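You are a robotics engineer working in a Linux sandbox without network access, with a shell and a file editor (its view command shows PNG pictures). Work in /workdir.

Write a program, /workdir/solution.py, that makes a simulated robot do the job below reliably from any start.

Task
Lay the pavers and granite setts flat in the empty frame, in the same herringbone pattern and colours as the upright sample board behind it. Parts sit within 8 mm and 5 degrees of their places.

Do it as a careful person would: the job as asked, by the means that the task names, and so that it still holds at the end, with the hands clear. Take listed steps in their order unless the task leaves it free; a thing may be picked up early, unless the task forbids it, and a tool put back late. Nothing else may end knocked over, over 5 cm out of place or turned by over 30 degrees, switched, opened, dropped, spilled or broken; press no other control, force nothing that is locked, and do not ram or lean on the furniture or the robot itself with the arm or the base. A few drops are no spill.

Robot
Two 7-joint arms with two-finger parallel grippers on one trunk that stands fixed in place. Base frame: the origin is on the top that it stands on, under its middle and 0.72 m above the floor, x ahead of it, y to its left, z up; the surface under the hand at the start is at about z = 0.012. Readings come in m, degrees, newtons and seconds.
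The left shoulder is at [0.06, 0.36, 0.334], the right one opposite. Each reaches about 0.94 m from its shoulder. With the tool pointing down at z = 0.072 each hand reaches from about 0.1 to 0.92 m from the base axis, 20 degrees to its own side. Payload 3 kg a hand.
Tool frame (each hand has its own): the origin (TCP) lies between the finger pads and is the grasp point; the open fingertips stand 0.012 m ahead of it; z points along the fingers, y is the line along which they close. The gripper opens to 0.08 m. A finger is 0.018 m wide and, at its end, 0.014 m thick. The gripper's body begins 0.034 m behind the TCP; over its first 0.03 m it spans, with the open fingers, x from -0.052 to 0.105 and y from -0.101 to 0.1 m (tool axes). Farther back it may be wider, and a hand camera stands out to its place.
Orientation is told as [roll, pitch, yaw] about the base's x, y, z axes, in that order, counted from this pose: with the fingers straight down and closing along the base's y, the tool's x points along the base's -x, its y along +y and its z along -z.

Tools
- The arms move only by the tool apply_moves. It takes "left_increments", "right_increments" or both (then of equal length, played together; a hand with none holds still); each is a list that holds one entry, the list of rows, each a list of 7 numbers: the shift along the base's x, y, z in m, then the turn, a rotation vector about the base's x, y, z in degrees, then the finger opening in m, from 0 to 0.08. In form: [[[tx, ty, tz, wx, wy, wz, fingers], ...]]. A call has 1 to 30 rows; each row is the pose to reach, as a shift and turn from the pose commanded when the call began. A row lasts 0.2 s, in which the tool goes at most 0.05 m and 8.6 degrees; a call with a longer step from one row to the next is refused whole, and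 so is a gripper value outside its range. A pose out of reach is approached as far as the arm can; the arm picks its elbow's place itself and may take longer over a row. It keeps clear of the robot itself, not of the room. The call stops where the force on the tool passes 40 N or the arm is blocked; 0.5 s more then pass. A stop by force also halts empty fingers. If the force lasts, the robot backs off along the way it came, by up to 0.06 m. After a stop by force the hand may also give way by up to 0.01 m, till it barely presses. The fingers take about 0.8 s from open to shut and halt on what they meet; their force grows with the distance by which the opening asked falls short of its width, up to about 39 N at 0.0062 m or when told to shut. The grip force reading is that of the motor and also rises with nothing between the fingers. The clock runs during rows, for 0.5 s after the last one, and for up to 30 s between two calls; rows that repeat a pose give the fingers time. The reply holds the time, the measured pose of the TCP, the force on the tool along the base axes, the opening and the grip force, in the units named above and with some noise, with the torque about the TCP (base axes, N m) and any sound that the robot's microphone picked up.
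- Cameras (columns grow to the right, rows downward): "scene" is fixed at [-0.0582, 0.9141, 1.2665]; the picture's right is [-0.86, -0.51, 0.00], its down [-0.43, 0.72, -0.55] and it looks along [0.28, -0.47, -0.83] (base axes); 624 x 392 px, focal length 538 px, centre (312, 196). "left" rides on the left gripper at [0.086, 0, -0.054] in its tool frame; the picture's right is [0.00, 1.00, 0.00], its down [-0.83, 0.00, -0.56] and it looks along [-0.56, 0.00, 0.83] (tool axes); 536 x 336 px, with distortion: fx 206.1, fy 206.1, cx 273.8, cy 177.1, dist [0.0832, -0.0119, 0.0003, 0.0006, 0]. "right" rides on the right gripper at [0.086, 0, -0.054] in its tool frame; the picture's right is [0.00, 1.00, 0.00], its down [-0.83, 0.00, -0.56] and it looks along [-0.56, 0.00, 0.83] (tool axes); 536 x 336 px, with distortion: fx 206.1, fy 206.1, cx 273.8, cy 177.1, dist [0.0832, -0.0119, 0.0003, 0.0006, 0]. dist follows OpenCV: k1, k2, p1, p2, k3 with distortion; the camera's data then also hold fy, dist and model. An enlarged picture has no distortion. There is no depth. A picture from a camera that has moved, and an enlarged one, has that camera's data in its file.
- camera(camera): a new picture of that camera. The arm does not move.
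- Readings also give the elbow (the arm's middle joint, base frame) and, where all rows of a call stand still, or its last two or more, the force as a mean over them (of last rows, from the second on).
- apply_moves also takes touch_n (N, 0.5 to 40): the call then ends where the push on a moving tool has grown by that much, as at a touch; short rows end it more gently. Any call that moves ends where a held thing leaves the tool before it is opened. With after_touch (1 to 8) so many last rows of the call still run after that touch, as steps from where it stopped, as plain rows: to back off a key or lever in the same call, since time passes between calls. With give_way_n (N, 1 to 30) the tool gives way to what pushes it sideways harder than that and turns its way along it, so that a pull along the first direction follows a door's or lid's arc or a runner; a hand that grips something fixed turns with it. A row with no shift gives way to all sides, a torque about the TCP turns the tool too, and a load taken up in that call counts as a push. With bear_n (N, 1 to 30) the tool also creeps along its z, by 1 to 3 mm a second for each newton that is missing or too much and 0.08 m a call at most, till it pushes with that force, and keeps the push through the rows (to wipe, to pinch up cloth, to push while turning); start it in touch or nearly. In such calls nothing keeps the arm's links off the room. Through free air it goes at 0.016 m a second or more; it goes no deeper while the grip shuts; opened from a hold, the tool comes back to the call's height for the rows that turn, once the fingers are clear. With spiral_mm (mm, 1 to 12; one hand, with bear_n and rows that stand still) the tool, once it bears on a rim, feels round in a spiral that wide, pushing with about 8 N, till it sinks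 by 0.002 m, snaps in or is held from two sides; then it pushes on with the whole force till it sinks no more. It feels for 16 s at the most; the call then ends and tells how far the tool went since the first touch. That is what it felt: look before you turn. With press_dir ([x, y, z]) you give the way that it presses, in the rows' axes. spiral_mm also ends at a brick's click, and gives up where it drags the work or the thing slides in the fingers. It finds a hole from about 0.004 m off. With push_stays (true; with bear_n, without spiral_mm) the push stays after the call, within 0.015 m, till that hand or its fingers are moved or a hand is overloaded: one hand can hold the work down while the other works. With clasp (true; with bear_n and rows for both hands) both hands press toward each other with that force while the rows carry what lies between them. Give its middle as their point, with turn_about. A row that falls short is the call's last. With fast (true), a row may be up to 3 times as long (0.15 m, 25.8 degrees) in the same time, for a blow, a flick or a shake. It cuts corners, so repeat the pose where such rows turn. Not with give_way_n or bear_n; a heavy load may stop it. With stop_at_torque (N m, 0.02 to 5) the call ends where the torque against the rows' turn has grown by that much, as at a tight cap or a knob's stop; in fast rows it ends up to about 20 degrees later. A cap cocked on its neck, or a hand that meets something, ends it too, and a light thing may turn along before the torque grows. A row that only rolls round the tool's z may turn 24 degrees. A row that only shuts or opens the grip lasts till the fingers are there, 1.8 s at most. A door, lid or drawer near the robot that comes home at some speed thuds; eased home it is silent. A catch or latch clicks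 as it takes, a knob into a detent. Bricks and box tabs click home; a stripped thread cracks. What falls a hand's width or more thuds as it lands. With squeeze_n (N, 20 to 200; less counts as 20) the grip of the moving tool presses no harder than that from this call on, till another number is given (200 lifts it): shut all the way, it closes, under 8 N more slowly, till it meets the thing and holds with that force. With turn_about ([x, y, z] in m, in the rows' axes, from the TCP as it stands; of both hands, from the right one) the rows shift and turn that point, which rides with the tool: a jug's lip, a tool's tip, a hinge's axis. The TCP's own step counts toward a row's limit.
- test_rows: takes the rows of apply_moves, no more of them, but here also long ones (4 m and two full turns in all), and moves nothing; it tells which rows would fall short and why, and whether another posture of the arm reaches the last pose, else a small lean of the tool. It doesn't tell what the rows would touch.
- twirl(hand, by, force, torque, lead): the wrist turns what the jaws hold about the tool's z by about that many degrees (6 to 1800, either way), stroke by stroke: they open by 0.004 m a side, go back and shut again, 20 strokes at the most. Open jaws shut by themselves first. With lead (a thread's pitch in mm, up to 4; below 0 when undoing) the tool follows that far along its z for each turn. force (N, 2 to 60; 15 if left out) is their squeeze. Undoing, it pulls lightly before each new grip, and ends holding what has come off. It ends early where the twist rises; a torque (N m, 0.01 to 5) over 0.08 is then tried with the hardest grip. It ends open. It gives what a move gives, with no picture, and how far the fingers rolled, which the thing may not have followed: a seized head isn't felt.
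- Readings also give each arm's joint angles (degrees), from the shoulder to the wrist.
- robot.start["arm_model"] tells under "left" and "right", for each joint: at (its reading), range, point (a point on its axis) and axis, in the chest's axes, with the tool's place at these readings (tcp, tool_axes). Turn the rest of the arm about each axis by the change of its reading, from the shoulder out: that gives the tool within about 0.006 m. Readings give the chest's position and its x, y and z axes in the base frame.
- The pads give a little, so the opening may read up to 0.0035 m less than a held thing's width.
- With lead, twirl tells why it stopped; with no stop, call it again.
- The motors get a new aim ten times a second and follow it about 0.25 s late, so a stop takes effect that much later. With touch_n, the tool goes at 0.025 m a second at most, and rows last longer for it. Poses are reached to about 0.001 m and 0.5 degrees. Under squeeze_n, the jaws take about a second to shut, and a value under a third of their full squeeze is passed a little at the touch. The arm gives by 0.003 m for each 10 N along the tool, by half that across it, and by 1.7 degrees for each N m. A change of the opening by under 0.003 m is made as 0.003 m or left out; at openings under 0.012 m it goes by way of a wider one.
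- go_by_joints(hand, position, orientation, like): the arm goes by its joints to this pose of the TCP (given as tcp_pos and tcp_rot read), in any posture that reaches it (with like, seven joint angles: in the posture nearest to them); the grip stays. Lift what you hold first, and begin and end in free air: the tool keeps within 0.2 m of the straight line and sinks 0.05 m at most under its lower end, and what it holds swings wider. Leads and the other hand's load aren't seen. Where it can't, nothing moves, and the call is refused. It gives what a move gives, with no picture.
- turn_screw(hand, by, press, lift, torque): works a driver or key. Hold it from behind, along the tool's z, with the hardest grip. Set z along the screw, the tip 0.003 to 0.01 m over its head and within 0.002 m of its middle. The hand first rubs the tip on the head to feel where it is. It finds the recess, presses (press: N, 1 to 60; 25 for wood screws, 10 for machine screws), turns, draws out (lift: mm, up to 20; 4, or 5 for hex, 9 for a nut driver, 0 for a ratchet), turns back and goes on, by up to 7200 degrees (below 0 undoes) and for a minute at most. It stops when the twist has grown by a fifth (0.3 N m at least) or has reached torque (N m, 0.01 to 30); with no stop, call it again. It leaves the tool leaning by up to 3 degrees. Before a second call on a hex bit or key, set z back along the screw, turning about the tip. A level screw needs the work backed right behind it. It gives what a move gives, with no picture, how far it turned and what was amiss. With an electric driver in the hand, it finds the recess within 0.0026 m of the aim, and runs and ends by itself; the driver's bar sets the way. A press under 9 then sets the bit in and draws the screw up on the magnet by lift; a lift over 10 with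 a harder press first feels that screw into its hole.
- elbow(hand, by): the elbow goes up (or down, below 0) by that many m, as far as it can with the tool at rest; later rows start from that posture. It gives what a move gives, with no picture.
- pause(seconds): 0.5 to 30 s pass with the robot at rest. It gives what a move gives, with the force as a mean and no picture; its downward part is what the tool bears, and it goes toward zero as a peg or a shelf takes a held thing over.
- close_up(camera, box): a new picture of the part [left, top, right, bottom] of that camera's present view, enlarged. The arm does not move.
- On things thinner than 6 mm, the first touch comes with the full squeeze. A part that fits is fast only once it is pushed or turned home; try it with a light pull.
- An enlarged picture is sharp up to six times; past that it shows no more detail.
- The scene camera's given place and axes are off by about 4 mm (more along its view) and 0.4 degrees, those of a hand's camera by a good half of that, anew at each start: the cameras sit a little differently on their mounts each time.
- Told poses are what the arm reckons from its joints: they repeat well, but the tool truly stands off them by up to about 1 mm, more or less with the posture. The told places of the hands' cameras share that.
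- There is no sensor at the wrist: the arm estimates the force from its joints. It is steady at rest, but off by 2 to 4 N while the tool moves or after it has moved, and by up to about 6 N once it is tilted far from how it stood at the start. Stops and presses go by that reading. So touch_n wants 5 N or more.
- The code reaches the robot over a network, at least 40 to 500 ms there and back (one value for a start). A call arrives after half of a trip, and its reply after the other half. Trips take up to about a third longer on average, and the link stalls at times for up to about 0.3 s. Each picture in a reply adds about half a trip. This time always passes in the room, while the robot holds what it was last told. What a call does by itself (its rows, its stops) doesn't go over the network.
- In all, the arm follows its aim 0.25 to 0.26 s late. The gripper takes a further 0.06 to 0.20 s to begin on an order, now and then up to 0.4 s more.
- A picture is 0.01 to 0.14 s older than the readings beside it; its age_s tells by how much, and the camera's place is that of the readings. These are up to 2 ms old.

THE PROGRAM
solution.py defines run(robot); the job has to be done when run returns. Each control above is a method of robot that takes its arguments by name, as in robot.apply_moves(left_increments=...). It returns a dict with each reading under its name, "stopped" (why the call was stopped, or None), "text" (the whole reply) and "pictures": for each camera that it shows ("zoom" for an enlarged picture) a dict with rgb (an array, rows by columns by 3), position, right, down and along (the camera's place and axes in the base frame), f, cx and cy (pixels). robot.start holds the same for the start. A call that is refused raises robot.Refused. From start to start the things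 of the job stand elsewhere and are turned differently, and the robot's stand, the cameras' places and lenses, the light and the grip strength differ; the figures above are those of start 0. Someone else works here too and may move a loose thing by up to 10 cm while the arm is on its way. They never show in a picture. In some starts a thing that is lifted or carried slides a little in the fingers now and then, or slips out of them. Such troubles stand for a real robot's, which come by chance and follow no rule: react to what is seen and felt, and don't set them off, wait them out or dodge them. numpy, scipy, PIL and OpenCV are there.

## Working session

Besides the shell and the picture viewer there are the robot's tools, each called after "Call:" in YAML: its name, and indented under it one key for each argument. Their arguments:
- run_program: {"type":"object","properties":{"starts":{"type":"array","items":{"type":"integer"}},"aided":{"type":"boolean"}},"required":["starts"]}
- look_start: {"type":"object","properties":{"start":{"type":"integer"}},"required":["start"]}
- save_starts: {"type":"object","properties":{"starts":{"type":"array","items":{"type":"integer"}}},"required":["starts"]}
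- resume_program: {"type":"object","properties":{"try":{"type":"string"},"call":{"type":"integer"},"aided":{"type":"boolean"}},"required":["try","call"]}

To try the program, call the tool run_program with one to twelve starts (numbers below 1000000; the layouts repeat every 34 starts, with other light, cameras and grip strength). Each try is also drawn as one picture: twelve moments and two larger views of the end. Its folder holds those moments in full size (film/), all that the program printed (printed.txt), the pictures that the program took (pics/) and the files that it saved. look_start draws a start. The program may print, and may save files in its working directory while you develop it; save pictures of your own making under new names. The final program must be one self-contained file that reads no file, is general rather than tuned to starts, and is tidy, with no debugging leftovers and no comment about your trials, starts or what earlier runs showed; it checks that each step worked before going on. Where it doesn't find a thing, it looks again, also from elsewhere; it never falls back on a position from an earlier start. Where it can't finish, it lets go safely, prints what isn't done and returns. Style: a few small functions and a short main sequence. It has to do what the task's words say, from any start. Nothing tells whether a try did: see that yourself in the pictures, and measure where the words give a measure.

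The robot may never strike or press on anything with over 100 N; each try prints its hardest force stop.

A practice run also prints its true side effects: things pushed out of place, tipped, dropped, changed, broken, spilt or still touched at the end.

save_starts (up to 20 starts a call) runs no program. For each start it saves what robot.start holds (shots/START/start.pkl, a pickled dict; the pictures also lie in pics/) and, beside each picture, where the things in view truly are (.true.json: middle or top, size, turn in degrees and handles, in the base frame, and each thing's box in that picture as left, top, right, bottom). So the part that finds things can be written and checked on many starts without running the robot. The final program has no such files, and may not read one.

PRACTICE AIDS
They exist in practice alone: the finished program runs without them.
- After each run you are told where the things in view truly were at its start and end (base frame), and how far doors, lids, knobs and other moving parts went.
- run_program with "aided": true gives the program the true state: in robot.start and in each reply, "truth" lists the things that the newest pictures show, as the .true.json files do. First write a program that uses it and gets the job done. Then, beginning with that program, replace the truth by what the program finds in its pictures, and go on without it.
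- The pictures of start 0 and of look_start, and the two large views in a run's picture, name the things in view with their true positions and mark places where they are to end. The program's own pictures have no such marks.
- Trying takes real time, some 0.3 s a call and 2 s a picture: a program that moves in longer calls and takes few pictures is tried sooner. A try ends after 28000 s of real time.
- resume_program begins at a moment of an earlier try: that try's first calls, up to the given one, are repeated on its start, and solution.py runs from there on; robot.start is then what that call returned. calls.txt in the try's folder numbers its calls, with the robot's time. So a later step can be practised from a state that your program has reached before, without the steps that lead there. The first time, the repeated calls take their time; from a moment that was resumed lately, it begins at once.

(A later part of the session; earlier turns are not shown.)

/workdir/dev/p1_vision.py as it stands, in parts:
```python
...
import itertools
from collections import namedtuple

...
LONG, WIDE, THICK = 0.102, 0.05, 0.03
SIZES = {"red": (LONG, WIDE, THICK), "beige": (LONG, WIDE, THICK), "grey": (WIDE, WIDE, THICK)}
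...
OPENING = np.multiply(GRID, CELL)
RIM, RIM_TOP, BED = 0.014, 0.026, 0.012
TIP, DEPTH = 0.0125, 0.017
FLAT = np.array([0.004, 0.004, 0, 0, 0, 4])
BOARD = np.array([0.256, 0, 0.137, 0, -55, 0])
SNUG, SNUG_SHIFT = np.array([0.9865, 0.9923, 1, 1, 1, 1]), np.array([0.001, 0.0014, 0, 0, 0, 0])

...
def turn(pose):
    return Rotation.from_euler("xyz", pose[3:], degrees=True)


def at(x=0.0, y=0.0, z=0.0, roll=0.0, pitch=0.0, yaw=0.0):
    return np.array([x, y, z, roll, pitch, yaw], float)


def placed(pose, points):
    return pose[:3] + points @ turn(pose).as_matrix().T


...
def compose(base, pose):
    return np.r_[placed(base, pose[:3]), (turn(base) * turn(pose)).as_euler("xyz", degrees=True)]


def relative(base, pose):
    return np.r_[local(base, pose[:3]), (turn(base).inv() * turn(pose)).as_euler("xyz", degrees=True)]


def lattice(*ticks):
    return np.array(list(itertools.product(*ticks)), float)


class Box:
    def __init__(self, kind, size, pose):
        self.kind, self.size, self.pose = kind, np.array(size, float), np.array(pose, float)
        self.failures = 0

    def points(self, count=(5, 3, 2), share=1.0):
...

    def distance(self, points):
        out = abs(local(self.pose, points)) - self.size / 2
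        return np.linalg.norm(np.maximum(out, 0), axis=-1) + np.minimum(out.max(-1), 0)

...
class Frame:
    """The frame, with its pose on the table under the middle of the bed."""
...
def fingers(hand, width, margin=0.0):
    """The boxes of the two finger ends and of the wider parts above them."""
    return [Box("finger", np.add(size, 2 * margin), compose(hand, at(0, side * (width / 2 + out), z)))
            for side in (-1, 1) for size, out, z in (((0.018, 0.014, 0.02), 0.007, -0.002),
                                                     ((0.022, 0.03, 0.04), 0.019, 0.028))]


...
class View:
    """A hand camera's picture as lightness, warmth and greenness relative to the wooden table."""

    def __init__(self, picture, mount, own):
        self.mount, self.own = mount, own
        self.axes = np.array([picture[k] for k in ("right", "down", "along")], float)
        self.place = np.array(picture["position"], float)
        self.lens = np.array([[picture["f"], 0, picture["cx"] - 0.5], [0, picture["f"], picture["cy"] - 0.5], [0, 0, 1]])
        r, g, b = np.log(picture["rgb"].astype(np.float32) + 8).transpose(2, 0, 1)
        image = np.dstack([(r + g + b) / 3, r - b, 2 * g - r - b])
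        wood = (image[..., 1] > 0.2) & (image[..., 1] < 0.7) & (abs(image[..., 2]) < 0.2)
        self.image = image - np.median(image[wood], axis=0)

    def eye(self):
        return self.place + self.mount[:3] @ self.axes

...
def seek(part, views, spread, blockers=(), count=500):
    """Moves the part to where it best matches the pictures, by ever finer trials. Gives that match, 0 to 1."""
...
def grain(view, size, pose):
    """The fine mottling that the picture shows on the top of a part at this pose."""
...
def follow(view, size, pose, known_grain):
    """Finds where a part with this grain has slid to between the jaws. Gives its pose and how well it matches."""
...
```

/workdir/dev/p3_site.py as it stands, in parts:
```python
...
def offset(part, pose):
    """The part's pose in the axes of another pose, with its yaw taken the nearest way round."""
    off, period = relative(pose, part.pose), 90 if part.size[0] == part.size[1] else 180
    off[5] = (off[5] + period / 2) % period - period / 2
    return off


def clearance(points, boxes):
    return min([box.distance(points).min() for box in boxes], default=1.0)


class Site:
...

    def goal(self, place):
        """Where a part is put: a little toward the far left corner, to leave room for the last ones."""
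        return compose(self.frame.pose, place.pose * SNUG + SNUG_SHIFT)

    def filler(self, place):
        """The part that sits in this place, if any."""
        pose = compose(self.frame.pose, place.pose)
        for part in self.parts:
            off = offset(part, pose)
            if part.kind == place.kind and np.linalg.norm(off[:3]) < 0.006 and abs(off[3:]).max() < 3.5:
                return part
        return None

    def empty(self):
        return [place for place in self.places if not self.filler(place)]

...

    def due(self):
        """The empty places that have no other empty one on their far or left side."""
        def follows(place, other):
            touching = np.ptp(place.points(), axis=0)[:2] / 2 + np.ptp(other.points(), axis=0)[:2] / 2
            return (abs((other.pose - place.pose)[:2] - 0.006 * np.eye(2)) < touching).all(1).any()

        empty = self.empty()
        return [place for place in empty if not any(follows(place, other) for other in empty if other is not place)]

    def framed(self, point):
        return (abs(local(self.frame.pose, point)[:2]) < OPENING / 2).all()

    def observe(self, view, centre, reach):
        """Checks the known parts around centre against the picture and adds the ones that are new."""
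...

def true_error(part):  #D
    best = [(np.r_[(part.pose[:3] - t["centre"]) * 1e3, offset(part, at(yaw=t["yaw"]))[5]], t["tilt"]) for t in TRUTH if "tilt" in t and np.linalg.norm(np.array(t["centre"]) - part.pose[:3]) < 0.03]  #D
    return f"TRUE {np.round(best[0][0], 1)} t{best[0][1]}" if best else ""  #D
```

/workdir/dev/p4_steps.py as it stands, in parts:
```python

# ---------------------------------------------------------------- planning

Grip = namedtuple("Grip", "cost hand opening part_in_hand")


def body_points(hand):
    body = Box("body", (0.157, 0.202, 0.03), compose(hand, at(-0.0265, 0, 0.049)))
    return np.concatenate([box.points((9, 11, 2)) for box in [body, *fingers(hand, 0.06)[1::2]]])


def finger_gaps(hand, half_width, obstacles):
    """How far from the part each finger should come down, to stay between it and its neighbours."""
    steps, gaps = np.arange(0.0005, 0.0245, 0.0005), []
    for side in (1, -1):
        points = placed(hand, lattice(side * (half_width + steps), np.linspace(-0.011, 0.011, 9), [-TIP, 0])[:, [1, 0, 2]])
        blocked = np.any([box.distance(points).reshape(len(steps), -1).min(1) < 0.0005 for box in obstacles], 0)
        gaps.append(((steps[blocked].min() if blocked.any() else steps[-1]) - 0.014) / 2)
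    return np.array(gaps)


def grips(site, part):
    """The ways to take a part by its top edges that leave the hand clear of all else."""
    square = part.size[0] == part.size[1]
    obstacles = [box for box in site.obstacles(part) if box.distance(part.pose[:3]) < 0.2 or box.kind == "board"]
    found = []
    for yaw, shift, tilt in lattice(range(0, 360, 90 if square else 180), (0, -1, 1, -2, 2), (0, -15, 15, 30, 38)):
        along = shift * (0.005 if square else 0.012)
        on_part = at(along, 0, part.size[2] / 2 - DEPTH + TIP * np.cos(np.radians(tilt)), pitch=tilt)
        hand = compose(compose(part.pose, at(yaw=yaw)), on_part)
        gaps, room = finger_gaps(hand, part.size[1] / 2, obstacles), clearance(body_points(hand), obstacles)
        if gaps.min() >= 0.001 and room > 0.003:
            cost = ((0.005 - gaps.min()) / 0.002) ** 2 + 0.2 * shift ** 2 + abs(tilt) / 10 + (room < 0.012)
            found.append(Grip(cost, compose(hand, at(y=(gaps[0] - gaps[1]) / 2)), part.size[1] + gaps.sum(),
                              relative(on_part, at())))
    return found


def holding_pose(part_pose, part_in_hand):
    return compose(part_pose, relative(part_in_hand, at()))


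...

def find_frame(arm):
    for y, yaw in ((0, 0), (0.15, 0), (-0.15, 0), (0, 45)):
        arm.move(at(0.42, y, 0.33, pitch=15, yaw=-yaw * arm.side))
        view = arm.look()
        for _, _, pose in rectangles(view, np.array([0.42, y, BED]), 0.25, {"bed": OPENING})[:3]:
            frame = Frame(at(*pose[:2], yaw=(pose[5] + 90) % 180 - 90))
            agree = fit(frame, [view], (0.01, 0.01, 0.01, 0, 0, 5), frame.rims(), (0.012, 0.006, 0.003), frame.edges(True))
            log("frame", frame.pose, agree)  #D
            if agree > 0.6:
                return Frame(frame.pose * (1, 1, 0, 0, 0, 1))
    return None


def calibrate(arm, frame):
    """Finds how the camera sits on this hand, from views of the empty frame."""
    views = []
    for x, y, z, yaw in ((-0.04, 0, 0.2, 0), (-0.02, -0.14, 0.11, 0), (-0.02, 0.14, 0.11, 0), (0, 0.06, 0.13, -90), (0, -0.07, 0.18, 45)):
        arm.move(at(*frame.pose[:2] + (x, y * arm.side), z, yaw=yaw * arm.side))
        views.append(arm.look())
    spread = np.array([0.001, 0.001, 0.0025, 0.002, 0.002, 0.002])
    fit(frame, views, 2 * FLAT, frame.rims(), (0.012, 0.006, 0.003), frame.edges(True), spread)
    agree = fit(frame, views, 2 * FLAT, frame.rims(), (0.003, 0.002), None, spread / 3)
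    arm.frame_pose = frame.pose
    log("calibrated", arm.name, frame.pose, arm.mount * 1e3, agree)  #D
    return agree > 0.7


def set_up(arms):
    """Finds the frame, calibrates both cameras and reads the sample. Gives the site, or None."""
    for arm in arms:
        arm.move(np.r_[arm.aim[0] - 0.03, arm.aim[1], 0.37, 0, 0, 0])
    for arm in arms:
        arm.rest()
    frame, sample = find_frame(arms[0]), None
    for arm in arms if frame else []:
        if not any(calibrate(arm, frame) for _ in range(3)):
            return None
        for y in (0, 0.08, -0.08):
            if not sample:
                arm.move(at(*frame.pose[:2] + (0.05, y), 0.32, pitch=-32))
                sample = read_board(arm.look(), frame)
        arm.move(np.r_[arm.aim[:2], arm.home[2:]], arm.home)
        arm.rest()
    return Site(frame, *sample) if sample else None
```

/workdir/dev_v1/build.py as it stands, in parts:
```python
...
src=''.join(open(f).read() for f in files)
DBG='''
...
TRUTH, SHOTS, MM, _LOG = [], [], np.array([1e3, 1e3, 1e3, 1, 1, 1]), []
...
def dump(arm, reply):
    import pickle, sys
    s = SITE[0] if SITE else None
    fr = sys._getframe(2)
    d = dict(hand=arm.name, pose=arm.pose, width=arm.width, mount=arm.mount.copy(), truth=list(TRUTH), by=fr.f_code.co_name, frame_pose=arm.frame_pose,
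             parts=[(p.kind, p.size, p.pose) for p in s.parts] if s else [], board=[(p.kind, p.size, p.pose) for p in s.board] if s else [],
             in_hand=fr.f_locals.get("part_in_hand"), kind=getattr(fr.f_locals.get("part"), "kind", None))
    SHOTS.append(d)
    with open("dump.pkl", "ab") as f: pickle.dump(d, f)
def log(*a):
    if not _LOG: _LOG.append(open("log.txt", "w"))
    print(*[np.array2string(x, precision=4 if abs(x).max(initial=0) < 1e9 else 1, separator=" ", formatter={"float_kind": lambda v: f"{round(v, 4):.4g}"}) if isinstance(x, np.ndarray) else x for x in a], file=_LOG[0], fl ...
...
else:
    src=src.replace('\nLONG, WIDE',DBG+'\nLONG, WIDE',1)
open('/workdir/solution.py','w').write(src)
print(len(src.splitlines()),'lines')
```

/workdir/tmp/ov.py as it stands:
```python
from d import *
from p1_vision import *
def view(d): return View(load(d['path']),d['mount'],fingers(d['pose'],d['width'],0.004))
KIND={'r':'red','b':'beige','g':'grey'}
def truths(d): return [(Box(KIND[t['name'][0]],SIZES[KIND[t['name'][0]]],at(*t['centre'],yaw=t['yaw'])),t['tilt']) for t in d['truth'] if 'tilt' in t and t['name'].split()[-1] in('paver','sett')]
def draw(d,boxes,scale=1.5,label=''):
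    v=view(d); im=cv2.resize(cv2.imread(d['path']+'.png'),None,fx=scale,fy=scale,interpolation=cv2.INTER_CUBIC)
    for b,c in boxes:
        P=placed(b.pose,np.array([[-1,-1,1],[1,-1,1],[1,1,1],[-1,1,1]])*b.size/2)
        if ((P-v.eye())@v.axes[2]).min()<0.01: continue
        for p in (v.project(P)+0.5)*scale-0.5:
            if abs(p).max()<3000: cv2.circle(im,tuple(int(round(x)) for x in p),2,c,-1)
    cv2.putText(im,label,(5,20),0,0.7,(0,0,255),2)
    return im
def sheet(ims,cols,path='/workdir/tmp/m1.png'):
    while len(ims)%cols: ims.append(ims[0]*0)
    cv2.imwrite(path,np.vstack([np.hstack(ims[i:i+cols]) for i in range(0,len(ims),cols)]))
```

```bash
cd /workdir && cp -r dev dev_v2 && cat > dev/p2_arm.py <<'E'


# ---------------------------------------------------------------- moving

class Arm:
    def __init__(self, robot, name):
        self.robot, self.name, self.side = robot, name, 1 if name == "left" else -1
        self.mount, self.bias = np.zeros(6), np.zeros(3)
        self.home = at(0.36, 0.6 * self.side, 0.35)
        self.read(robot.start)
        self.aim, self.opening = self.pose, 0.08

    def unwound(self, pose):
        """The pose with its yaw in the range that this wrist can turn through."""
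        middle = -60 * self.side
        return np.r_[pose[:5], (pose[5] - middle + 180) % 360 - 180 + middle]

    def read(self, reply):
        self.pose = self.unwound(np.r_[reply[self.name + "_tcp_pos"] - self.bias, reply[self.name + "_tcp_rot"]])
        self.width = reply[self.name + "_width"]

    def path(self, poses, stride, swing):
        poses, path = [self.aim, *map(self.unwound, poses)], []
        for a, b in zip(poses, poses[1:]):
            count = max(np.linalg.norm((b - a)[:3]) / stride, np.linalg.norm((b - a)[3:]) / swing)
            path += list(np.linspace(a, b, int(count) + 2)[1:])
        return path

    def rows(self, path):
        rows = [np.r_[(pose - self.aim)[:3], (turn(pose) * turn(self.aim).inv()).as_rotvec(degrees=True), self.opening]
                for pose in path]
        return {self.name + "_increments": [np.array(rows).tolist()]}

    def reaches(self, *poses):
        return "fall short" not in self.robot.test_rows(**self.rows(self.path(poses, 2, 80)))["text"]

    def move(self, *poses, opening=None, stride=0.04, **options):
        """Goes through the poses and tells whether the hand arrived."""
        self.opening = self.opening if opening is None else min(opening, 0.08)
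        path = self.path(poses, stride, 7.5)
        for first in range(0, len(path), 22):
            leg = path[first:first + 22]
            reply = self.robot.apply_moves(**self.rows(leg + leg[-1:]), **options)
            self.read(reply)
            log(" ", self.name, "to", leg[-1], round(self.opening, 4), "err", (self.pose - leg[-1]) * MM, "w", self.width, reply[self.name + "_contact_force"], (reply["stopped"] or "")[:90].replace("stopped in row", "STOP"), reply["clock"])  #D
            miss = (abs(self.pose - leg[-1]) / (0.0015, 0.0015, 0.0015, 1, 1, 1)).max()
            self.aim = self.pose if reply["stopped"] or miss > 1 else 0.8 * leg[-1] + 0.2 * self.pose
            if reply["stopped"] or miss > 7:
                return False
        return True

    def rest(self):
        """Takes up the home pose with the elbow in its usual place."""
        self.read(self.robot.go_by_joints(hand=self.name, position=self.home[:3].tolist(), orientation=[0, 0, 0],
                                          like=[-35, -35, 0, 145, 0, 70, 0]))
        self.aim = self.pose

    def holds(self, part):
        return self.opening == 0 and abs(self.width - part.size[1]) < 0.004

    def look(self):
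        reply = self.robot.close_up(camera=self.name, box=[0, 0, 536, 336])
        TRUTH[:] = reply.get("truth") or []; dump(self, reply); log("  picture", len(SHOTS) - 1)  #D
        return View(reply["pictures"]["zoom"], self.mount, self.bias, fingers(self.pose, self.width, 0.004))
E
python3 - <<'E'
p='dev/p1_vision.py'; s=open(p).read()
s=s.replace("def __init__(self, picture, mount, own):","def __init__(self, picture, mount, bias, own):")
s=s.replace('self.place = np.array(picture["position"], float)','self.place = picture["position"] - bias')
s=s.replace("SNUG, SNUG_SHIFT = np.array([0.9865, 0.9923, 1, 1, 1, 1]), np.array([0.001, 0.0014, 0, 0, 0, 0])","SNUG, SNUG_SHIFT, RIM_GAP = (0.9846, 0.9885), (0.0008, 0.0005), 0.0024")
s=s.replace("        self.failures = 0\n","        self.tries = 0\n")
s=s.replace('''    def distance(self, points):''','''    def moved(self, pose):
        return Box(self.kind, self.size, pose)

    def flat(self):
        return not self.pose[3:5].any()

    def distance(self, points):''')
open(p,'w').write(s)
p='dev/p3_site.py'; s=open(p).read()
a=s.index('    def goal(self'); b=s.index('    def filler(')
s=s[:a]+'''    def goal(self, place):
        """Where a part is put: a little toward the far left corner, to leave room for the last ones."""
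        limit = (OPENING - np.ptp(place.points(), axis=0)[:2]) / 2 - RIM_GAP
        snug = np.clip(place.pose[:2] * SNUG + SNUG_SHIFT, -limit, limit)
        return compose(self.frame.pose, np.r_[snug, place.pose[2:]])

'''+s[b:]
s=s.replace('''    def due(self):''','''    def missing(self):
        """The kinds of which fewer parts are known than the pattern needs."""
        return list(Counter(place.kind for place in self.places) - Counter(part.kind for part in self.parts))

    def due(self):''')
s=s.replace('''

def true_error(''','''
    def search(self, views, centre):
        """Looks around centre for missing parts that lean on something or lie on top of it."""
        for kind in self.missing():
            part = Box(kind, SIZES[kind], at(*centre[:2], 0.04))
            score = seek(part, views, ANYHOW, self.obstacles(), 10000)
            log("  SEARCH", kind, part.pose, round(score, 2), true_error(part))  #D
            if score > 0.52:
                self.parts.append(part)


def true_error(''',1)
open(p,'w').write(s)
p='dev/p1_vision.py'; s=open(p).read()
s=s.replace("from collections import namedtuple","from collections import Counter, namedtuple")
s=s.replace("FLAT = np.array([0.004, 0.004, 0, 0, 0, 4])","FLAT, ANYHOW = np.array([0.004, 0.004, 0, 0, 0, 4]), np.array([0.03, 0.03, 0.012, 15, 15, 60])")
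open(p,'w').write(s)

p='dev/p4_steps.py'; s=open(p).read()
setup=s[s.index('def find_frame('):]
setup=setup.replace('''    arm.frame_pose = frame.pose
''','')
setup=setup.replace('''    frame, sample = find_frame(arms[0]), None
    for arm in arms if frame else []:
        if not any(calibrate(arm, frame) for _ in range(3)):
            return None
''','''    frame, sample = find_frame(arms[0]), None
    for arm in arms if frame else []:
        seen = frame if arm is arms[0] else Frame(frame.pose)
        if not any(calibrate(arm, seen) for _ in range(3)):
            return None
        arm.bias = (seen.pose - frame.pose)[:3]
        arm.aim = arm.aim - at(*arm.bias)
''')
new='''

# ---------------------------------------------------------------- planning

Grip = namedtuple("Grip", "cost hand opening part_in_hand")


def body_points(hand):
    bar = Box("body", (0.066, 0.204, 0.03), compose(hand, at(z=0.049)))
    camera = Box("body", (0.157, 0.05, 0.03), compose(hand, at(-0.0265, 0, 0.049)))
    return np.concatenate([box.points((9, 11, 2)) for box in [bar, camera, *fingers(hand, 0.06)[1::2]]])


def finger_gaps(hand, half_width, obstacles):
    """How far from the part each finger should come down, to stay between it and its neighbours."""
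    steps, gaps = np.arange(0.0005, 0.0285, 0.0005), []
    for side in (1, -1):
        points = placed(hand, lattice(side * (half_width + steps), np.linspace(-0.011, 0.011, 9), [-TIP, 0])[:, [1, 0, 2]])
        blocked = np.any([box.distance(points).reshape(len(steps), -1).min(1) < 0.0005 for box in obstacles], 0)
        gaps.append(((steps[blocked].min() if blocked.any() else steps[-1]) - 0.014) / 2)
    return np.array(gaps)


def hand_poses(site, part, yaws, shifts, depths):
    """Poses of the hand over the part that keep its body clear: (cost, pose, the part's pose in the hand)."""
    obstacles = site.near(part)
    for yaw, shift, depth, tilt in lattice(yaws, shifts, depths, (0, -15, 15, 30, 38)):
        on_part = at(shift * part.size[0], 0, part.size[2] / 2 + TIP - depth, pitch=tilt)
        hand = compose(compose(part.pose, at(yaw=yaw)), on_part)
        room = clearance(body_points(hand), obstacles + [part])
        if room > 0.003:
            cost = (shift / 0.25) ** 2 + (depths[0] - depth) / 0.002 + abs(hand[3:5]).sum() / 10 + (room < 0.008)
            yield cost, hand, relative(compose(at(yaw=yaw), on_part), at())


def grips(site, part):
    """The ways to take a part between the fingers."""
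    yaws = range(0, 360, 90 if part.size[0] == part.size[1] else 180)
    obstacles, found = site.near(part), []
    for cost, hand, part_in_hand in hand_poses(site, part, yaws, (0, -0.12, 0.12, -0.24, 0.24), (DEPTH, 0.012)):
        gaps = finger_gaps(hand, part.size[1] / 2, obstacles)
        if gaps.min() >= 0.0015:
            found.append(Grip(cost + (max(0.005 - gaps.min(), 0) / 0.002) ** 2, compose(hand, at(y=(gaps[0] - gaps[1]) / 2)),
                              part.size[1] + gaps.sum(), part_in_hand))
    return found


def presses(site, part):
    """The ways to set the fingertips on top of a part, to drag it."""
    return [Grip(cost, hand, 0.014, part_in_hand)
            for cost, hand, part_in_hand in hand_poses(site, part, range(0, 360, 45), [0], [0])]


def holding_pose(part_pose, part_in_hand):
    return compose(part_pose, relative(part_in_hand, at()))


def backed(hand, distance=0.09):
    return compose(hand, at(z=distance))


def route(site, start, goal):
    """Waypoints to the goal along the lane between the robot and the board."""
    lane = site.frame.pose[0] + np.array([-0.05, 0.05])
    return [np.r_[np.clip(pose[0], *lane), pose[1:]] for pose in (start, goal)] + [goal]


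def over(site, hand, part_in_hand):
    """The hand's pose raised so that the held part clears all that lies about."""
    top = max([BED + THICK] + [part.points()[:, 2].max() for part in site.parts])
    return hand + at(z=top + 0.024 + THICK / 2 - compose(hand, part_in_hand)[2])


def headroom(site, part, hand):
    """How far above this pose the hand has to stay, so as not to touch the part's new neighbours."""
    tips = [tip.points((7, 7, 2)) for width in (0.05, 0.06) for tip in fingers(hand, width)[::2]]
    points = np.concatenate([*tips, body_points(hand)])
    near = [box for box in site.obstacles(part) if box.distance(points).min() < 0.03]
    return next((z for z in np.arange(0.001, 0.03, 0.0005) if clearance(points + [0, 0, z], near) > 0.0015), 0.03)


def layings(site):
    """The moves (part, goal) that fill a place which is due and clear."""
    loose, goals = site.loose(), [place.moved(site.goal(place)) for place in site.due()]
    return [(part, goal.pose) for goal in goals for part in loose if part.kind == goal.kind and part.flat()
            and clearance(goal.points((9, 5, 3)), [other for other in loose if other is not part]) > 0.003]


def nudges(site):
    """The moves of parts that lie on the bed nearly in their place."""
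    offsets = [(part, offset(part, goal)) for part, goal in layings(site)]
    return [(part, compose(part.pose, relative(off, at()))) for part, off in offsets
            if site.framed(part.pose[:3]) and np.linalg.norm(off[:2]) < 0.025 and abs(off[5]) < 25]


def clearings(site):
    """The moves that take a part which is askew or in the way to a free spot on the table."""
    wanted = [part for part in site.loose() if part.kind in [place.kind for place in site.due()]]
    spots = [compose(site.frame.pose, at(x, y, THICK / 2, yaw=yaw))
             for x, y, yaw in lattice(np.arange(-0.15, 0.1, 0.04), np.arange(-0.44, 0.45, 0.04), (0, 90))]
    moves = []
    for part in site.loose():
        others = [other for other in wanted if other is not part]
        if not part.flat() or site.framed(part.pose[:3]) or clearance(part.points(), others) < 0.022:
            room = [(min(clearance(part.moved(spot).points(), site.obstacles(part)), 0.03)
                     - 0.02 * np.linalg.norm((spot - part.pose)[:2]), spot) for spot in spots if not site.framed(spot[:3])]
            moves += [(part, spot) for score, spot in sorted(room, key=lambda r: -r[0])[:4] if score > 0]
    return moves


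def shifts(site):
    """The moves that drag a part which can't be gripped to where the hand has more room."""
    bases = [Box("base", (0.4, 0.4, 1), at(0.06, y)) for y in (-0.36, 0.36)]

    def room(part, step):
        way = [clearance(part.moved(part.pose + step * t).points((9, 5, 2)), site.obstacles(part)) for t in (0, 0.2, 0.5, 1)]
        far = clearance((part.pose + step)[None, :3], bases + site.board) - 0.08
        return -1 if min(way) < min(way[0], 0) - 0.002 else min(way[-1], 0.03) + min(far, 0) - 0.05 * np.linalg.norm(step)

    steps = [at(*step) for step in lattice(*[np.arange(-0.06, 0.061, 0.02)] * 2)]
    kinds = [place.kind for place in site.due()]
    best = [(part, max(steps, key=lambda step: room(part, step))) for part in site.loose()
            if part.kind in kinds or site.framed(part.pose[:3]) or not part.flat()]
    return [(part, part.pose + step) for part, step in best if np.linalg.norm(step) > 0.01]


def choose(site, arms, moves, ways):
    """The easiest of the moves that a hand can make in one of these ways: (arm, part, grip, goal), or None."""
    options, found = [], {part: ways(site, part) for part in {part for part, _ in moves}}
    for (part, goal), arm in itertools.product(moves, arms):
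        span = np.linalg.norm(part.pose[:2] - (0.06, 0.36 * arm.side))
        for grip in found[part] if span < 0.9 else []:
            twist = abs(arm.unwound(grip.hand)[5] + 60 * arm.side) / 120
            cost = grip.cost + 4 * abs(span - 0.5) + twist ** 2 - 3 * site.framed(part.pose[:3])
            options.append((cost + np.random.exponential(0.01 + part.tries), arm, part, grip, goal))
    for _, arm, part, grip, goal in sorted(options, key=lambda option: option[0]):
        park(site, [other for other in arms if other is not arm])
        there = [*route(site, arm.aim, backed(grip.hand)), grip.hand]
        if not arm.reaches(*there):
            continue
        yaws = [0] if ways is presses else range(0, 360, 90 if part.size[0] == part.size[1] else 180)
        ends = [(holding_pose(end, grip.part_in_hand), end) for end in (compose(goal, at(yaw=yaw)) for yaw in yaws)]
        for hand, end in sorted(ends, key=lambda end: abs(end[0][5] + 30 * arm.side)):
            onward = [] if ways is presses else [there[-2], *route(site, there[-2], backed(hand))]
            if headroom(site, part, hand) < (0.005 if ways is presses else 0.024) and arm.reaches(*there, *onward, hand):
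                log("CHOOSE", ways.__name__, arm.name, part.kind, part.pose, "grip", grip.part_in_hand, round(grip.opening, 4), round(grip.cost, 2), "to", end)  #D
                return arm, part, grip, end
    return None


# ---------------------------------------------------------------- steps

def park(site, arms):
    for arm in arms:
        if np.linalg.norm((arm.aim - arm.home)[:3]) > 0.01:
            arm.move(*route(site, arm.aim, arm.home), opening=0.08)
            arm.rest()


def approach(site, arm, part, grip, ways):
    """Goes over the part and looks at it again. Gives the grip as it fits now, or None."""
    part.tries += 1
    arrived = arm.move(*route(site, arm.aim, backed(grip.hand)), opening=0.07)
    site.observe(arm.look(), part.pose[:3], 0.11)
    same = [other for other in (ways(site, part) if arrived and part in site.parts else [])
            if abs(relative(grip.part_in_hand, other.part_in_hand)[3:]).max() < 1]
    return min(same, key=lambda other: other.cost + 50 * np.linalg.norm((other.hand - grip.hand)[:3]), default=None)


def take(site, arm, part, grip):
    """Grips the part and lifts it. Gives its pose in the hand and its grain, or None."""
    if arm.move(backed(grip.hand, DEPTH + 0.009), opening=grip.opening) and arm.move(grip.hand, stride=0.003, touch_n=8):
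        arm.move(grip.hand, opening=0)
        view, part.pose = arm.look(), compose(arm.pose, grip.part_in_hand)
        log("  gripped", round(seek(part.moved(part.pose), [view], FLAT / 8), 2), true_error(part))  #D
        if arm.holds(part):
            site.parts.remove(part)
            arm.move(backed(grip.hand, 0.03), over(site, backed(grip.hand, 0.05), grip.part_in_hand))
            return grip.part_in_hand, grain(view, part.size, part.pose)
        arm.move(arm.aim, opening=grip.opening)
    return None


def roomiest(box, obstacles, limit=0.008):
    """The small level shift that takes the box well clear of its neighbours."""
    points = box.points((15, 8, 2))
    near = [other for other in obstacles if other.distance(points).min() < 2 * limit]
    steps = lattice(*[np.linspace(-limit, limit, 17)] * 2, [0])
    return at(*min(steps, key=lambda s: s @ s * 200 + sum(np.exp(-o.distance(points + s).min() / 0.001) for o in near)))


def lower(site, arm, part, part_in_hand, goal):
    """Lowers the part beside its neighbours, pushes them home and goes as deep as the fingers allow."""
    hand = holding_pose(goal, part_in_hand)
    aside, rise = roomiest(part.moved(goal), site.parts), headroom(site, part, hand)
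    level = hand + at(z=max(RIM_TOP + 0.003 - BED, rise))
    log("  lower", aside[:2] * 1e3, rise)  #D
    arm.move(over(site, hand, part_in_hand) + aside, hand + aside + at(z=THICK + 0.008))
    if arm.holds(part):
        arm.move(level + aside, level - np.clip(aside, -0.001, 0.001), stride=0.0035, touch_n=12)
    if arm.holds(part) and arm.pose[2] < level[2] + 0.002:
        arm.move(level, hand + at(z=rise), stride=0.0035, touch_n=12)
    return np.linalg.norm((arm.pose - hand)[:2]) < 0.003 and (arm.pose - hand)[2] < max(rise + 0.002, 0.008)


def put(site, arm, part, load, goal):
    """Carries the held part to the goal, allowing for a slide in the fingers. Tells whether it got there."""
    part_in_hand, known_grain = load
    start, end = (over(site, hand, part_in_hand) for hand in (arm.aim, holding_pose(goal, part_in_hand)))
    if not (arm.holds(part) and arm.move(start, *(route(site, start, end) if abs(start - end)[1] > 0.03 else [end]))):
        return False
    pose, match = follow(arm.look(), part.size, compose(arm.pose, part_in_hand), known_grain)
    log("  held", round(match, 2), relative(compose(arm.pose, part_in_hand), pose) * MM, true_error(part.moved(pose)))  #D
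    return lower(site, arm, part, relative(arm.pose, pose), goal)


def carry(site, arm, part, grip, goal):
    """Takes the part to the goal, or back to where it was if it won't go down there."""
    origin, load = part.pose, take(site, arm, part, grip)
    if load:
        part.pose = next((pose for pose in (goal, goal, origin) if put(site, arm, part, load, pose)), origin)
        if arm.holds(part):
            arm.move(arm.aim, opening=arm.width + 0.008)
            site.parts.append(part)
        else: log("SLIPPED", arm.pose)  #D


def drag(site, arm, part, grip, goal):
    """Sets the fingertips on the part and slides it to the goal, a little farther for the give of the arm."""
    arm.move(backed(grip.hand, 0.012), opening=grip.opening)
    arm.move(backed(grip.hand, -0.008), stride=0.003, touch_n=6)
    step = (arm.unwound(holding_pose(goal, grip.part_in_hand)) - arm.unwound(grip.hand)) * (1, 1, 0, 0, 0, 1)
    give = np.r_[0.002 * step[:5] / max(np.linalg.norm(step[:2]), 0.002), np.clip(step[5], -1.5, 1.5)]
    arm.move(*[arm.aim] * 4, arm.aim + step + give, stride=0.004, bear_n=8, press_dir=[0, 0, -1])
    part.pose = part.pose + step


def check(site, arm, centre):
    """Lifts the hand and looks at what it did; if a part is missing, from other sides too."""
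    arm.move(np.r_[arm.aim[:2], 0.13, arm.aim[3:]])
    views = []
    for dx, yaw in ((0, None), (0.03, 0), (0, -90), (-0.02, 45)):
        pose = arm.aim if yaw is None else at(centre[0] + dx, centre[1], 0.16, yaw=yaw * arm.side)
        if clearance(body_points(pose), site.board) > 0.02 and arm.reaches(*route(site, arm.aim, pose)):
            arm.move(*(route(site, arm.aim, pose) if yaw is not None else [pose]), opening=0.08)
            views.append(arm.look())
            site.observe(views[-1], centre, 0.13)
            if not site.missing():
                return
    site.search(views, centre)
    log("MISSING", site.missing(), [(t["name"], t["centre"], t["yaw"], t["tilt"]) for t in TRUTH if "tilt" in t and t["name"][0] in "rbg" and all(np.linalg.norm(b.pose[:3] - t["centre"]) > 0.006 for b in site.parts)])  #D


def survey(site, arms, lean):
    """Looks into the frame, then over the table around it till all parts are known."""
    x, y = site.frame.pose[:2]
    for arm in arms:
        park(site, [other for other in arms if other is not arm])
        for dx, dy, pitch in ((0.03, 0, 10), (-0.02, 0.08, 35), (-0.02, 0.36, 25), (0.1, 0.36, 10)):
            pose = at(x + dx, y + dy * arm.side, 0.27, pitch=pitch, yaw=-lean * arm.side)
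            arm.move(*route(site, arm.aim, pose), opening=0.08)
            view = arm.look()
            site.observe(view, view.eye() - view.axes[2] * view.eye()[2] / view.axes[2, 2], 0.24)
            log("SURVEY", [(k, sum(p.kind == k for p in site.parts)) for k in SIZES])  #D
            if not site.missing():
                return


'''
open(p,'w').write(new+setup)
p='dev/p3_site.py'; s=open(p).read()
s=s.replace('''    def goal(self''','''    def near(self, part):
        """What a hand at this part could run into."""
        table = Box("table", (3, 3, 0.1), at(z=-0.05))
        return [table] + [box for box in self.obstacles(part) if box.distance(part.pose[:3]) < 0.16]

    def goal(self''')
open(p,'w').write(s)
E
cat > dev/p5_main.py <<'E'


def work(site, arms):
    """Makes the most useful move that is possible now. Tells whether there was one."""
    for moves, ways, do in ((nudges, presses, drag), (layings, grips, carry), (clearings, grips, carry), (shifts, presses, drag)):
        choice = choose(site, arms, moves(site), ways)
        if choice:
            arm, part, grip, goal = choice
            log("MOVE", moves.__name__)  #D
            grip = approach(site, arm, part, grip, ways)
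            if grip:
                do(site, arm, part, grip, goal)
            check(site, arm, arm.pose[:3])
            log("PUT", part.kind, offset(part, goal) * MM, part in site.parts, "left", len(site.empty()))  #D
            return True
    log("NO CHOICE", [(p.kind, p.pose.round(3).tolist()) for p in site.loose()], [p.kind for p in site.due()])  #D
    return False


def run(robot):
    arms = [Arm(robot, "right"), Arm(robot, "left")]
    site = set_up(arms)
    for lean in (0, 30, -20, 60):
        survey(site, arms, lean)
        if not site.empty():
            break
        for _ in range(30):
            if not (site.empty() and work(site, arms)):
                break
    park(site, arms)
    print("left:", len(site.empty()))
    robot.camera(camera="scene")  #D
E
python3 - <<'E'
s=open('/workdir/dev/build.py').read()
s=s.replace(', frame_pose=arm.frame_pose,',', bias=arm.bias, frame=s.frame.pose if s else None,')
s=s.replace("    src=src.replace('\\nLONG, WIDE',DBG+'\\nLONG, WIDE',1)","""    src=src.replace('\\nLONG, WIDE',DBG+'\\nLONG, WIDE',1)
    src+='''

_run = run
def run(robot):
    try: _run(robot)
    except Exception:
        import traceback; log("CRASH", traceback.format_exc()); print(traceback.format_exc()[-600:])
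'''""")
open('/workdir/dev/build.py','w').write(s)
s=open('/workdir/tmp/ov.py').read()
s=s.replace("d['mount'],fingers","d['mount'],d.get('bias',np.zeros(3)),fingers")
open('/workdir/tmp/ov.py','w').write(s)
E
cat > tmp/rep.sh <<'E'
# usage: rep.sh RUN  -> unusual events only
for f in /workdir/runs/$1_start*/log.txt; do echo "== $f $(grep -c ^MOVE $f) moves, $(grep ^PUT $f | tail -1 | sed 's/.*left/left/')"; grep -E "SLIP|lost|NO CH|CRASH|Error|STOP|SEARCH|MISSING|MOVE (nud|clea|shi)" $f | sed 's/err \[.*\] w/w/; s/(.* hand)://; s/the force on the tool//' | cut -c1-${2:-170} | head -${3:-25}; done
E
python3 dev/build.py && python3 -m pyflakes solution.py 2>/dev/null; python3 -c "import solution"
```

```text
862 lines
```

Call:
run_program:
  starts: [3,5,9,12]
  aided: true

```text
start 3: the program ran to its end; ended at 778 s after 469 calls; force stops 0; side effects: none; picture: runs/013_start3/film.png
truly, at the start (base frame, m): granite sett middle [0.236, 0.082, 0.015], turned -78.0 degrees; beige paver middle [0.562, -0.423, 0.015], turned 12.0 degrees; beige paver middle [0.541, -0.195, 0.015], turned 1.0 degrees; granite sett middle [0.254, 0.01, 0.015], turned -93.0 degrees; red paver middle [0.412, 0.402, 0.015], turned -8.0 degrees; red paver middle [0.572, 0.507, 0.015], turned 29.0 degrees; red paver middle [0.359, 0.3, 0.015], turned 9.0 degrees; red paver middle [0.377, -0.232, 0.015], turned 7.0 degrees; granite sett middle [0.23, 0.166, 0.015], turned -117.0 degrees; beige paver middle [0.404, 0.53, 0.015], turned 6.0 degrees; beige paver middle [0.634, 0.324, 0.015], turned -36.0 degrees; beige paver middle [0.561, -0.305, 0.015], turned -19.0 degrees; granite sett middle [0.21, -0.092, 0.015], turned -118.0 degrees; granite sett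 middle [0.232, 0.316, 0.015], turned 163.0 degrees; red paver middle [0.349, -0.395, 0.015], turned 6.0 degrees; red paver middle [0.364, -0.309, 0.015], turned 7.0 degrees
truly, at the end (base frame, m): granite sett middle [0.347, 0.104, 0.027], turned 178.0 degrees; beige paver middle [0.427, 0.205, 0.027], turned 0.0 degrees; beige paver middle [0.478, -0.052, 0.027], turned 0.0 degrees; granite sett middle [0.452, -0.103, 0.027], turned -89.0 degrees; red paver middle [0.453, 0.077, 0.027], turned -90.0 degrees; red paver middle [0.503, 0.025, 0.027], turned -90.0 degrees; red paver middle [0.35, -0.025, 0.027], turned 90.0 degrees; red paver middle [0.4, 0.128, 0.027], turned 90.0 degrees; granite sett middle [0.503, 0.102, 0.027], turned 180.0 degrees; beige paver middle [0.426, 0.0, 0.027], turned 0.0 degrees; beige paver middle [0.375, 0.051, 0.027], turned 0.0 degrees; beige paver middle [0.477, 0.153, 0.027], turned 0.0 degrees; granite sett middle [0.504, 0.205, 0.027], turned -90.0 degrees; granite sett middle [0.349, -0.102, 0.027], turned 0.0 degrees; red paver middle [0.401, -0.078, 0.027], turned 89.0 degrees; red paver middle [0.347, 0.18, 0.027], turned 89.0 degrees
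left: 0

start 5: the program ran to its end; ended at 816 s after 487 calls; force stops 0; side effects: none; picture: runs/013_start5/film.png
truly, at the start (base frame, m): granite sett middle [0.271, 0.037, 0.015], turned -60.0 degrees; beige paver middle [0.56, -0.48, 0.015], turned -22.0 degrees; beige paver middle [0.584, -0.271, 0.015], turned 17.0 degrees; granite sett middle [0.242, -0.045, 0.015], turned -114.0 degrees; red paver middle [0.376, 0.355, 0.015], turned 9.0 degrees; red paver middle [0.596, 0.427, 0.015], turned -100.0 degrees; red paver middle [0.345, 0.257, 0.015], turned -10.0 degrees; red paver middle [0.384, -0.27, 0.015], turned -4.0 degrees; granite sett middle [0.267, 0.135, 0.015], turned 104.0 degrees; beige paver middle [0.324, 0.469, 0.015], turned 31.0 degrees; beige paver middle [0.558, 0.257, 0.015], turned 26.0 degrees; beige paver middle [0.6, -0.358, 0.015], turned -9.0 degrees; granite sett middle [0.249, -0.122, 0.015], turned -91.0 degrees; granite sett middle [0.148, 0.196, 0.015], turned 107.0 degrees; red paver middle [0.328, -0.451, 0.015], turned -27.0 degrees; red paver middle [0.359, -0.355, 0.015], turned -7.0 degrees
truly, at the end (base frame, m): granite sett middle [0.452, -0.154, 0.027], turned -90.0 degrees; beige paver middle [0.427, 0.154, 0.027], turned 0.0 degrees; beige paver middle [0.478, 0.104, 0.027], turned 0.0 degrees; granite sett middle [0.35, 0.052, 0.027], turned 0.0 degrees; red paver middle [0.452, 0.027, 0.027], turned -90.0 degrees; red paver middle [0.503, -0.026, 0.027], turned -90.0 degrees; red paver middle [0.401, -0.127, 0.027], turned -90.0 degrees; red paver middle [0.401, 0.078, 0.027], turned 91.0 degrees; granite sett middle [0.349, -0.154, 0.027], turned 88.0 degrees; beige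 paver middle [0.478, -0.102, 0.027], turned 180.0 degrees; beige paver middle [0.426, -0.051, 0.027], turned 0.0 degrees; beige paver middle [0.375, 0.001, 0.027], turned 0.0 degrees; granite sett middle [0.503, -0.153, 0.027], turned -90.0 degrees; granite sett middle [0.503, 0.052, 0.027], turned 0.0 degrees; red paver middle [0.348, -0.076, 0.027], turned 89.0 degrees; red paver middle [0.351, 0.129, 0.027], turned 90.0 degrees
left: 0

start 9: the program ran to its end; ended at 668 s after 449 calls; force stops 1, the hardest at 40 N; side effects: none; picture: runs/013_start9/film.png
truly, at the start (base frame, m): granite sett middle [0.252, 0.095, 0.015], turned -73.0 degrees; beige paver middle [0.546, -0.416, 0.015], turned -25.0 degrees; beige paver middle [0.601, -0.189, 0.015], turned -18.0 degrees; granite sett middle [0.259, 0.007, 0.015], turned -73.0 degrees; red paver middle [0.318, 0.406, 0.015], turned 11.0 degrees; red paver middle [0.677, 0.429, 0.015], turned -34.0 degrees; red paver middle [0.373, 0.305, 0.015], turned 25.0 degrees; red paver middle [0.396, -0.219, 0.015], turned 7.0 degrees; granite sett middle [0.257, 0.169, 0.015], turned -96.0 degrees; beige paver middle [0.45, 0.507, 0.015], turned -25.0 degrees; beige paver middle [0.522, 0.363, 0.015], turned 100.0 degrees; beige paver middle [0.541, -0.276, 0.015], turned -3.0 degrees; granite sett middle [0.17, 0.038, 0.015], turned -123.0 degrees; granite sett middle [0.172, 0.186, 0.015], turned 166.0 degrees; red paver middle [0.346, -0.419, 0.015], turned 16.0 degrees; red paver middle [0.354, -0.323, 0.015], turned 12.0 degrees
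truly, at the end (base frame, m): granite sett middle [0.504, -0.102, 0.027], turned 180.0 degrees; beige paver middle [0.426, 0.0, 0.027], turned 0.0 degrees; beige paver middle [0.476, -0.052, 0.027], turned 0.0 degrees; granite sett middle [0.453, -0.105, 0.027], turned -89.0 degrees; red paver middle [0.401, 0.127, 0.027], turned -90.0 degrees; red paver middle [0.503, 0.024, 0.027], turned -90.0 degrees; red paver middle [0.349, 0.18, 0.027], turned 90.0 degrees; red paver middle [0.452, 0.078, 0.027], turned 90.0 degrees; granite sett middle [0.349, -0.104, 0.027], turned -91.0 degrees; beige paver middle [0.375, 0.051, 0.027], turned 0.0 degrees; beige paver middle [0.478, 0.154, 0.027], turned 180.0 degrees; beige paver middle [0.427, 0.205, 0.027], turned 1.0 degrees; granite sett middle [0.348, 0.104, 0.027], turned -90.0 degrees; granite sett middle [0.504, 0.102, 0.027], turned -180.0 degrees; red paver middle [0.348, -0.026, 0.027], turned 90.0 degrees; red paver middle [0.4, -0.077, 0.027], turned 90.0 degrees
left: 0

start 12: the program ran to its end; ended at 755 s after 541 calls; force stops 0; side effects: none; picture: runs/013_start12/film.png
truly, at the start (base frame, m): granite sett middle [0.21, 0.097, 0.015], turned -84.0 degrees; beige paver middle [0.563, -0.4, 0.015], turned 7.0 degrees; beige paver middle [0.569, -0.19, 0.015], turned 7.0 degrees; granite sett middle [0.215, 0.009, 0.015], turned -112.0 degrees; red paver middle [0.5, 0.407, 0.015], turned 10.0 degrees; red paver middle [0.643, 0.502, 0.015], turned -29.0 degrees; red paver middle [0.37, 0.283, 0.015], turned 14.0 degrees; red paver middle [0.38, -0.199, 0.015], turned -7.0 degrees; granite sett middle [0.222, 0.178, 0.015], turned -94.0 degrees; beige paver middle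 [0.291, 0.417, 0.015], turned 23.0 degrees; beige paver middle [0.589, 0.308, 0.015], turned -12.0 degrees; beige paver middle [0.545, -0.324, 0.015], turned 1.0 degrees; granite sett middle [0.232, -0.076, 0.015], turned -105.0 degrees; granite sett middle [0.231, 0.278, 0.015], turned -87.0 degrees; red paver middle [0.423, -0.389, 0.015], turned 10.0 degrees; red paver middle [0.403, -0.301, 0.015], turned -4.0 degrees
truly, at the end (base frame, m): granite sett middle [0.504, 0.204, 0.027], turned -180.0 degrees; beige paver middle [0.374, 0.05, 0.027], turned 0.0 degrees; beige paver middle [0.478, 0.152, 0.027], turned -1.0 degrees; granite sett middle [0.504, -0.104, 0.027], turned 179.0 degrees; red paver middle [0.452, 0.075, 0.027], turned -90.0 degrees; red paver middle [0.503, 0.023, 0.027], turned -90.0 degrees; red paver middle [0.348, -0.026, 0.027], turned 90.0 degrees; red paver middle [0.402, -0.08, 0.027], turned -90.0 degrees; granite sett middle [0.351, 0.1, 0.027], turned 180.0 degrees; beige paver middle [0.478, -0.053, 0.027], turned -180.0 degrees; beige paver middle [0.428, 0.204, 0.027], turned 0.0 degrees; beige paver middle [0.426, -0.002, 0.027], turned 0.0 degrees; granite sett middle [0.502, 0.1, 0.027], turned 0.0 degrees; granite sett middle [0.351, -0.105, 0.027], turned -178.0 degrees; red paver middle [0.402, 0.128, 0.027], turned 90.0 degrees; red paver middle [0.349, 0.177, 0.027], turned 90.0 degrees
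left: 0
```

```bash
cd /workdir && bash tmp/rep.sh 013
```

```text
== /workdir/runs/013_start12/log.txt 22 moves, left 0
MOVE shifts
  left to [0.3694 0.2828 0.0345 0 0 -76.17] 0.014 w 0.0143 [-0.5, -0.9, 0.9] STOP 6   changed by as much as was asked; the c 678.9
== /workdir/runs/013_start3/log.txt 22 moves, left 0
  lost beige [0.4018 0.5291 0.015 0 0 4.226] 0.32 TRUE [-2.2 -0.9  0.  -1.8] t0
  lost red [0.4273 0.397 0.0152 -0.1 -0.1 -15.94] 0.16 
  right to [0.3632 -0.3092 0.0915 0 0 6.528] 0 w 0.0397 [1.3, -0.4, -3.0] STOP 3  the held thing left the tool; the commanded pose is now the 376.8
SLIPPED [0.3628 -0.3092 0.091 0.2 -0.3 6.3]
  right to [0.3628 -0.3099 0.0915 0 0 5.282] 0 w 0.0289 [1.5, 0.2, -1.7] STOP 3  the held thing left the tool; the commanded pose is now the 392.4
SLIPPED [0.3627 -0.3095 0.0915 -0.2 -0.2 5.3]
  right to [0.3689 -0.3083 0.0915 0 0 9.461] 0 w 0.0289 [-0.2, 0.9, -0.4] STOP 3  the held thing left the tool; the commanded pose is now the 408.0
SLIPPED [0.3689 -0.3081 0.0912 0 0.3 9.6]
== /workdir/runs/013_start5/log.txt 21 moves, left 0
  lost red [0.3156 -0.4433 0.015 0 0 -30.4] 0.21 
  right to [0.3839 -0.2708 0.0915 0 0 -4.512] 0 w 0.0176 [1.9, 0.3, -0.1] STOP 3  the held thing left the tool; the commanded pose is now the 346.8
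SLIPPED [0.3839 -0.2704 0.0911 -0.1 0.1 -4.4]
MOVE nudges
  left to [0.3501 -0.1567 0.0465 0 0 -93.22] 0.014 w 0.0137 [-0.3, -0.8, 2.1] STOP 7   changed by as much as was asked; the c 790.3
== /workdir/runs/013_start9/log.txt 21 moves, left 0
  left to [0.5201 0.3646 0.0255 0 0 -79.14] 0.064 w 0.0638 [1.4, 0.4, 2.0] STOP 5   changed by as much as was asked; the c 128.0
  lost beige [0.5247 0.3539 0.015 0 0 89.66] 0.18 
  right to [0.5391 -0.2756 0.0915 0 0 -3.26] 0 w 0.026 [-2.7, 0.5, -1.5] STOP 3  the held thing left the tool; the commanded pose is now the 148.3
SLIPPED [0.5382 -0.2755 0.0919 0.1 -0.1 -3.2]
MOVE shifts
  right to [0.6005 -0.1871 0.0348 0 -15 71.28] 0.014 w 0.0137 [-2.0, 0.3, -2.0] STOP 5   passed its limit at 40 N (the reading 480.5
```

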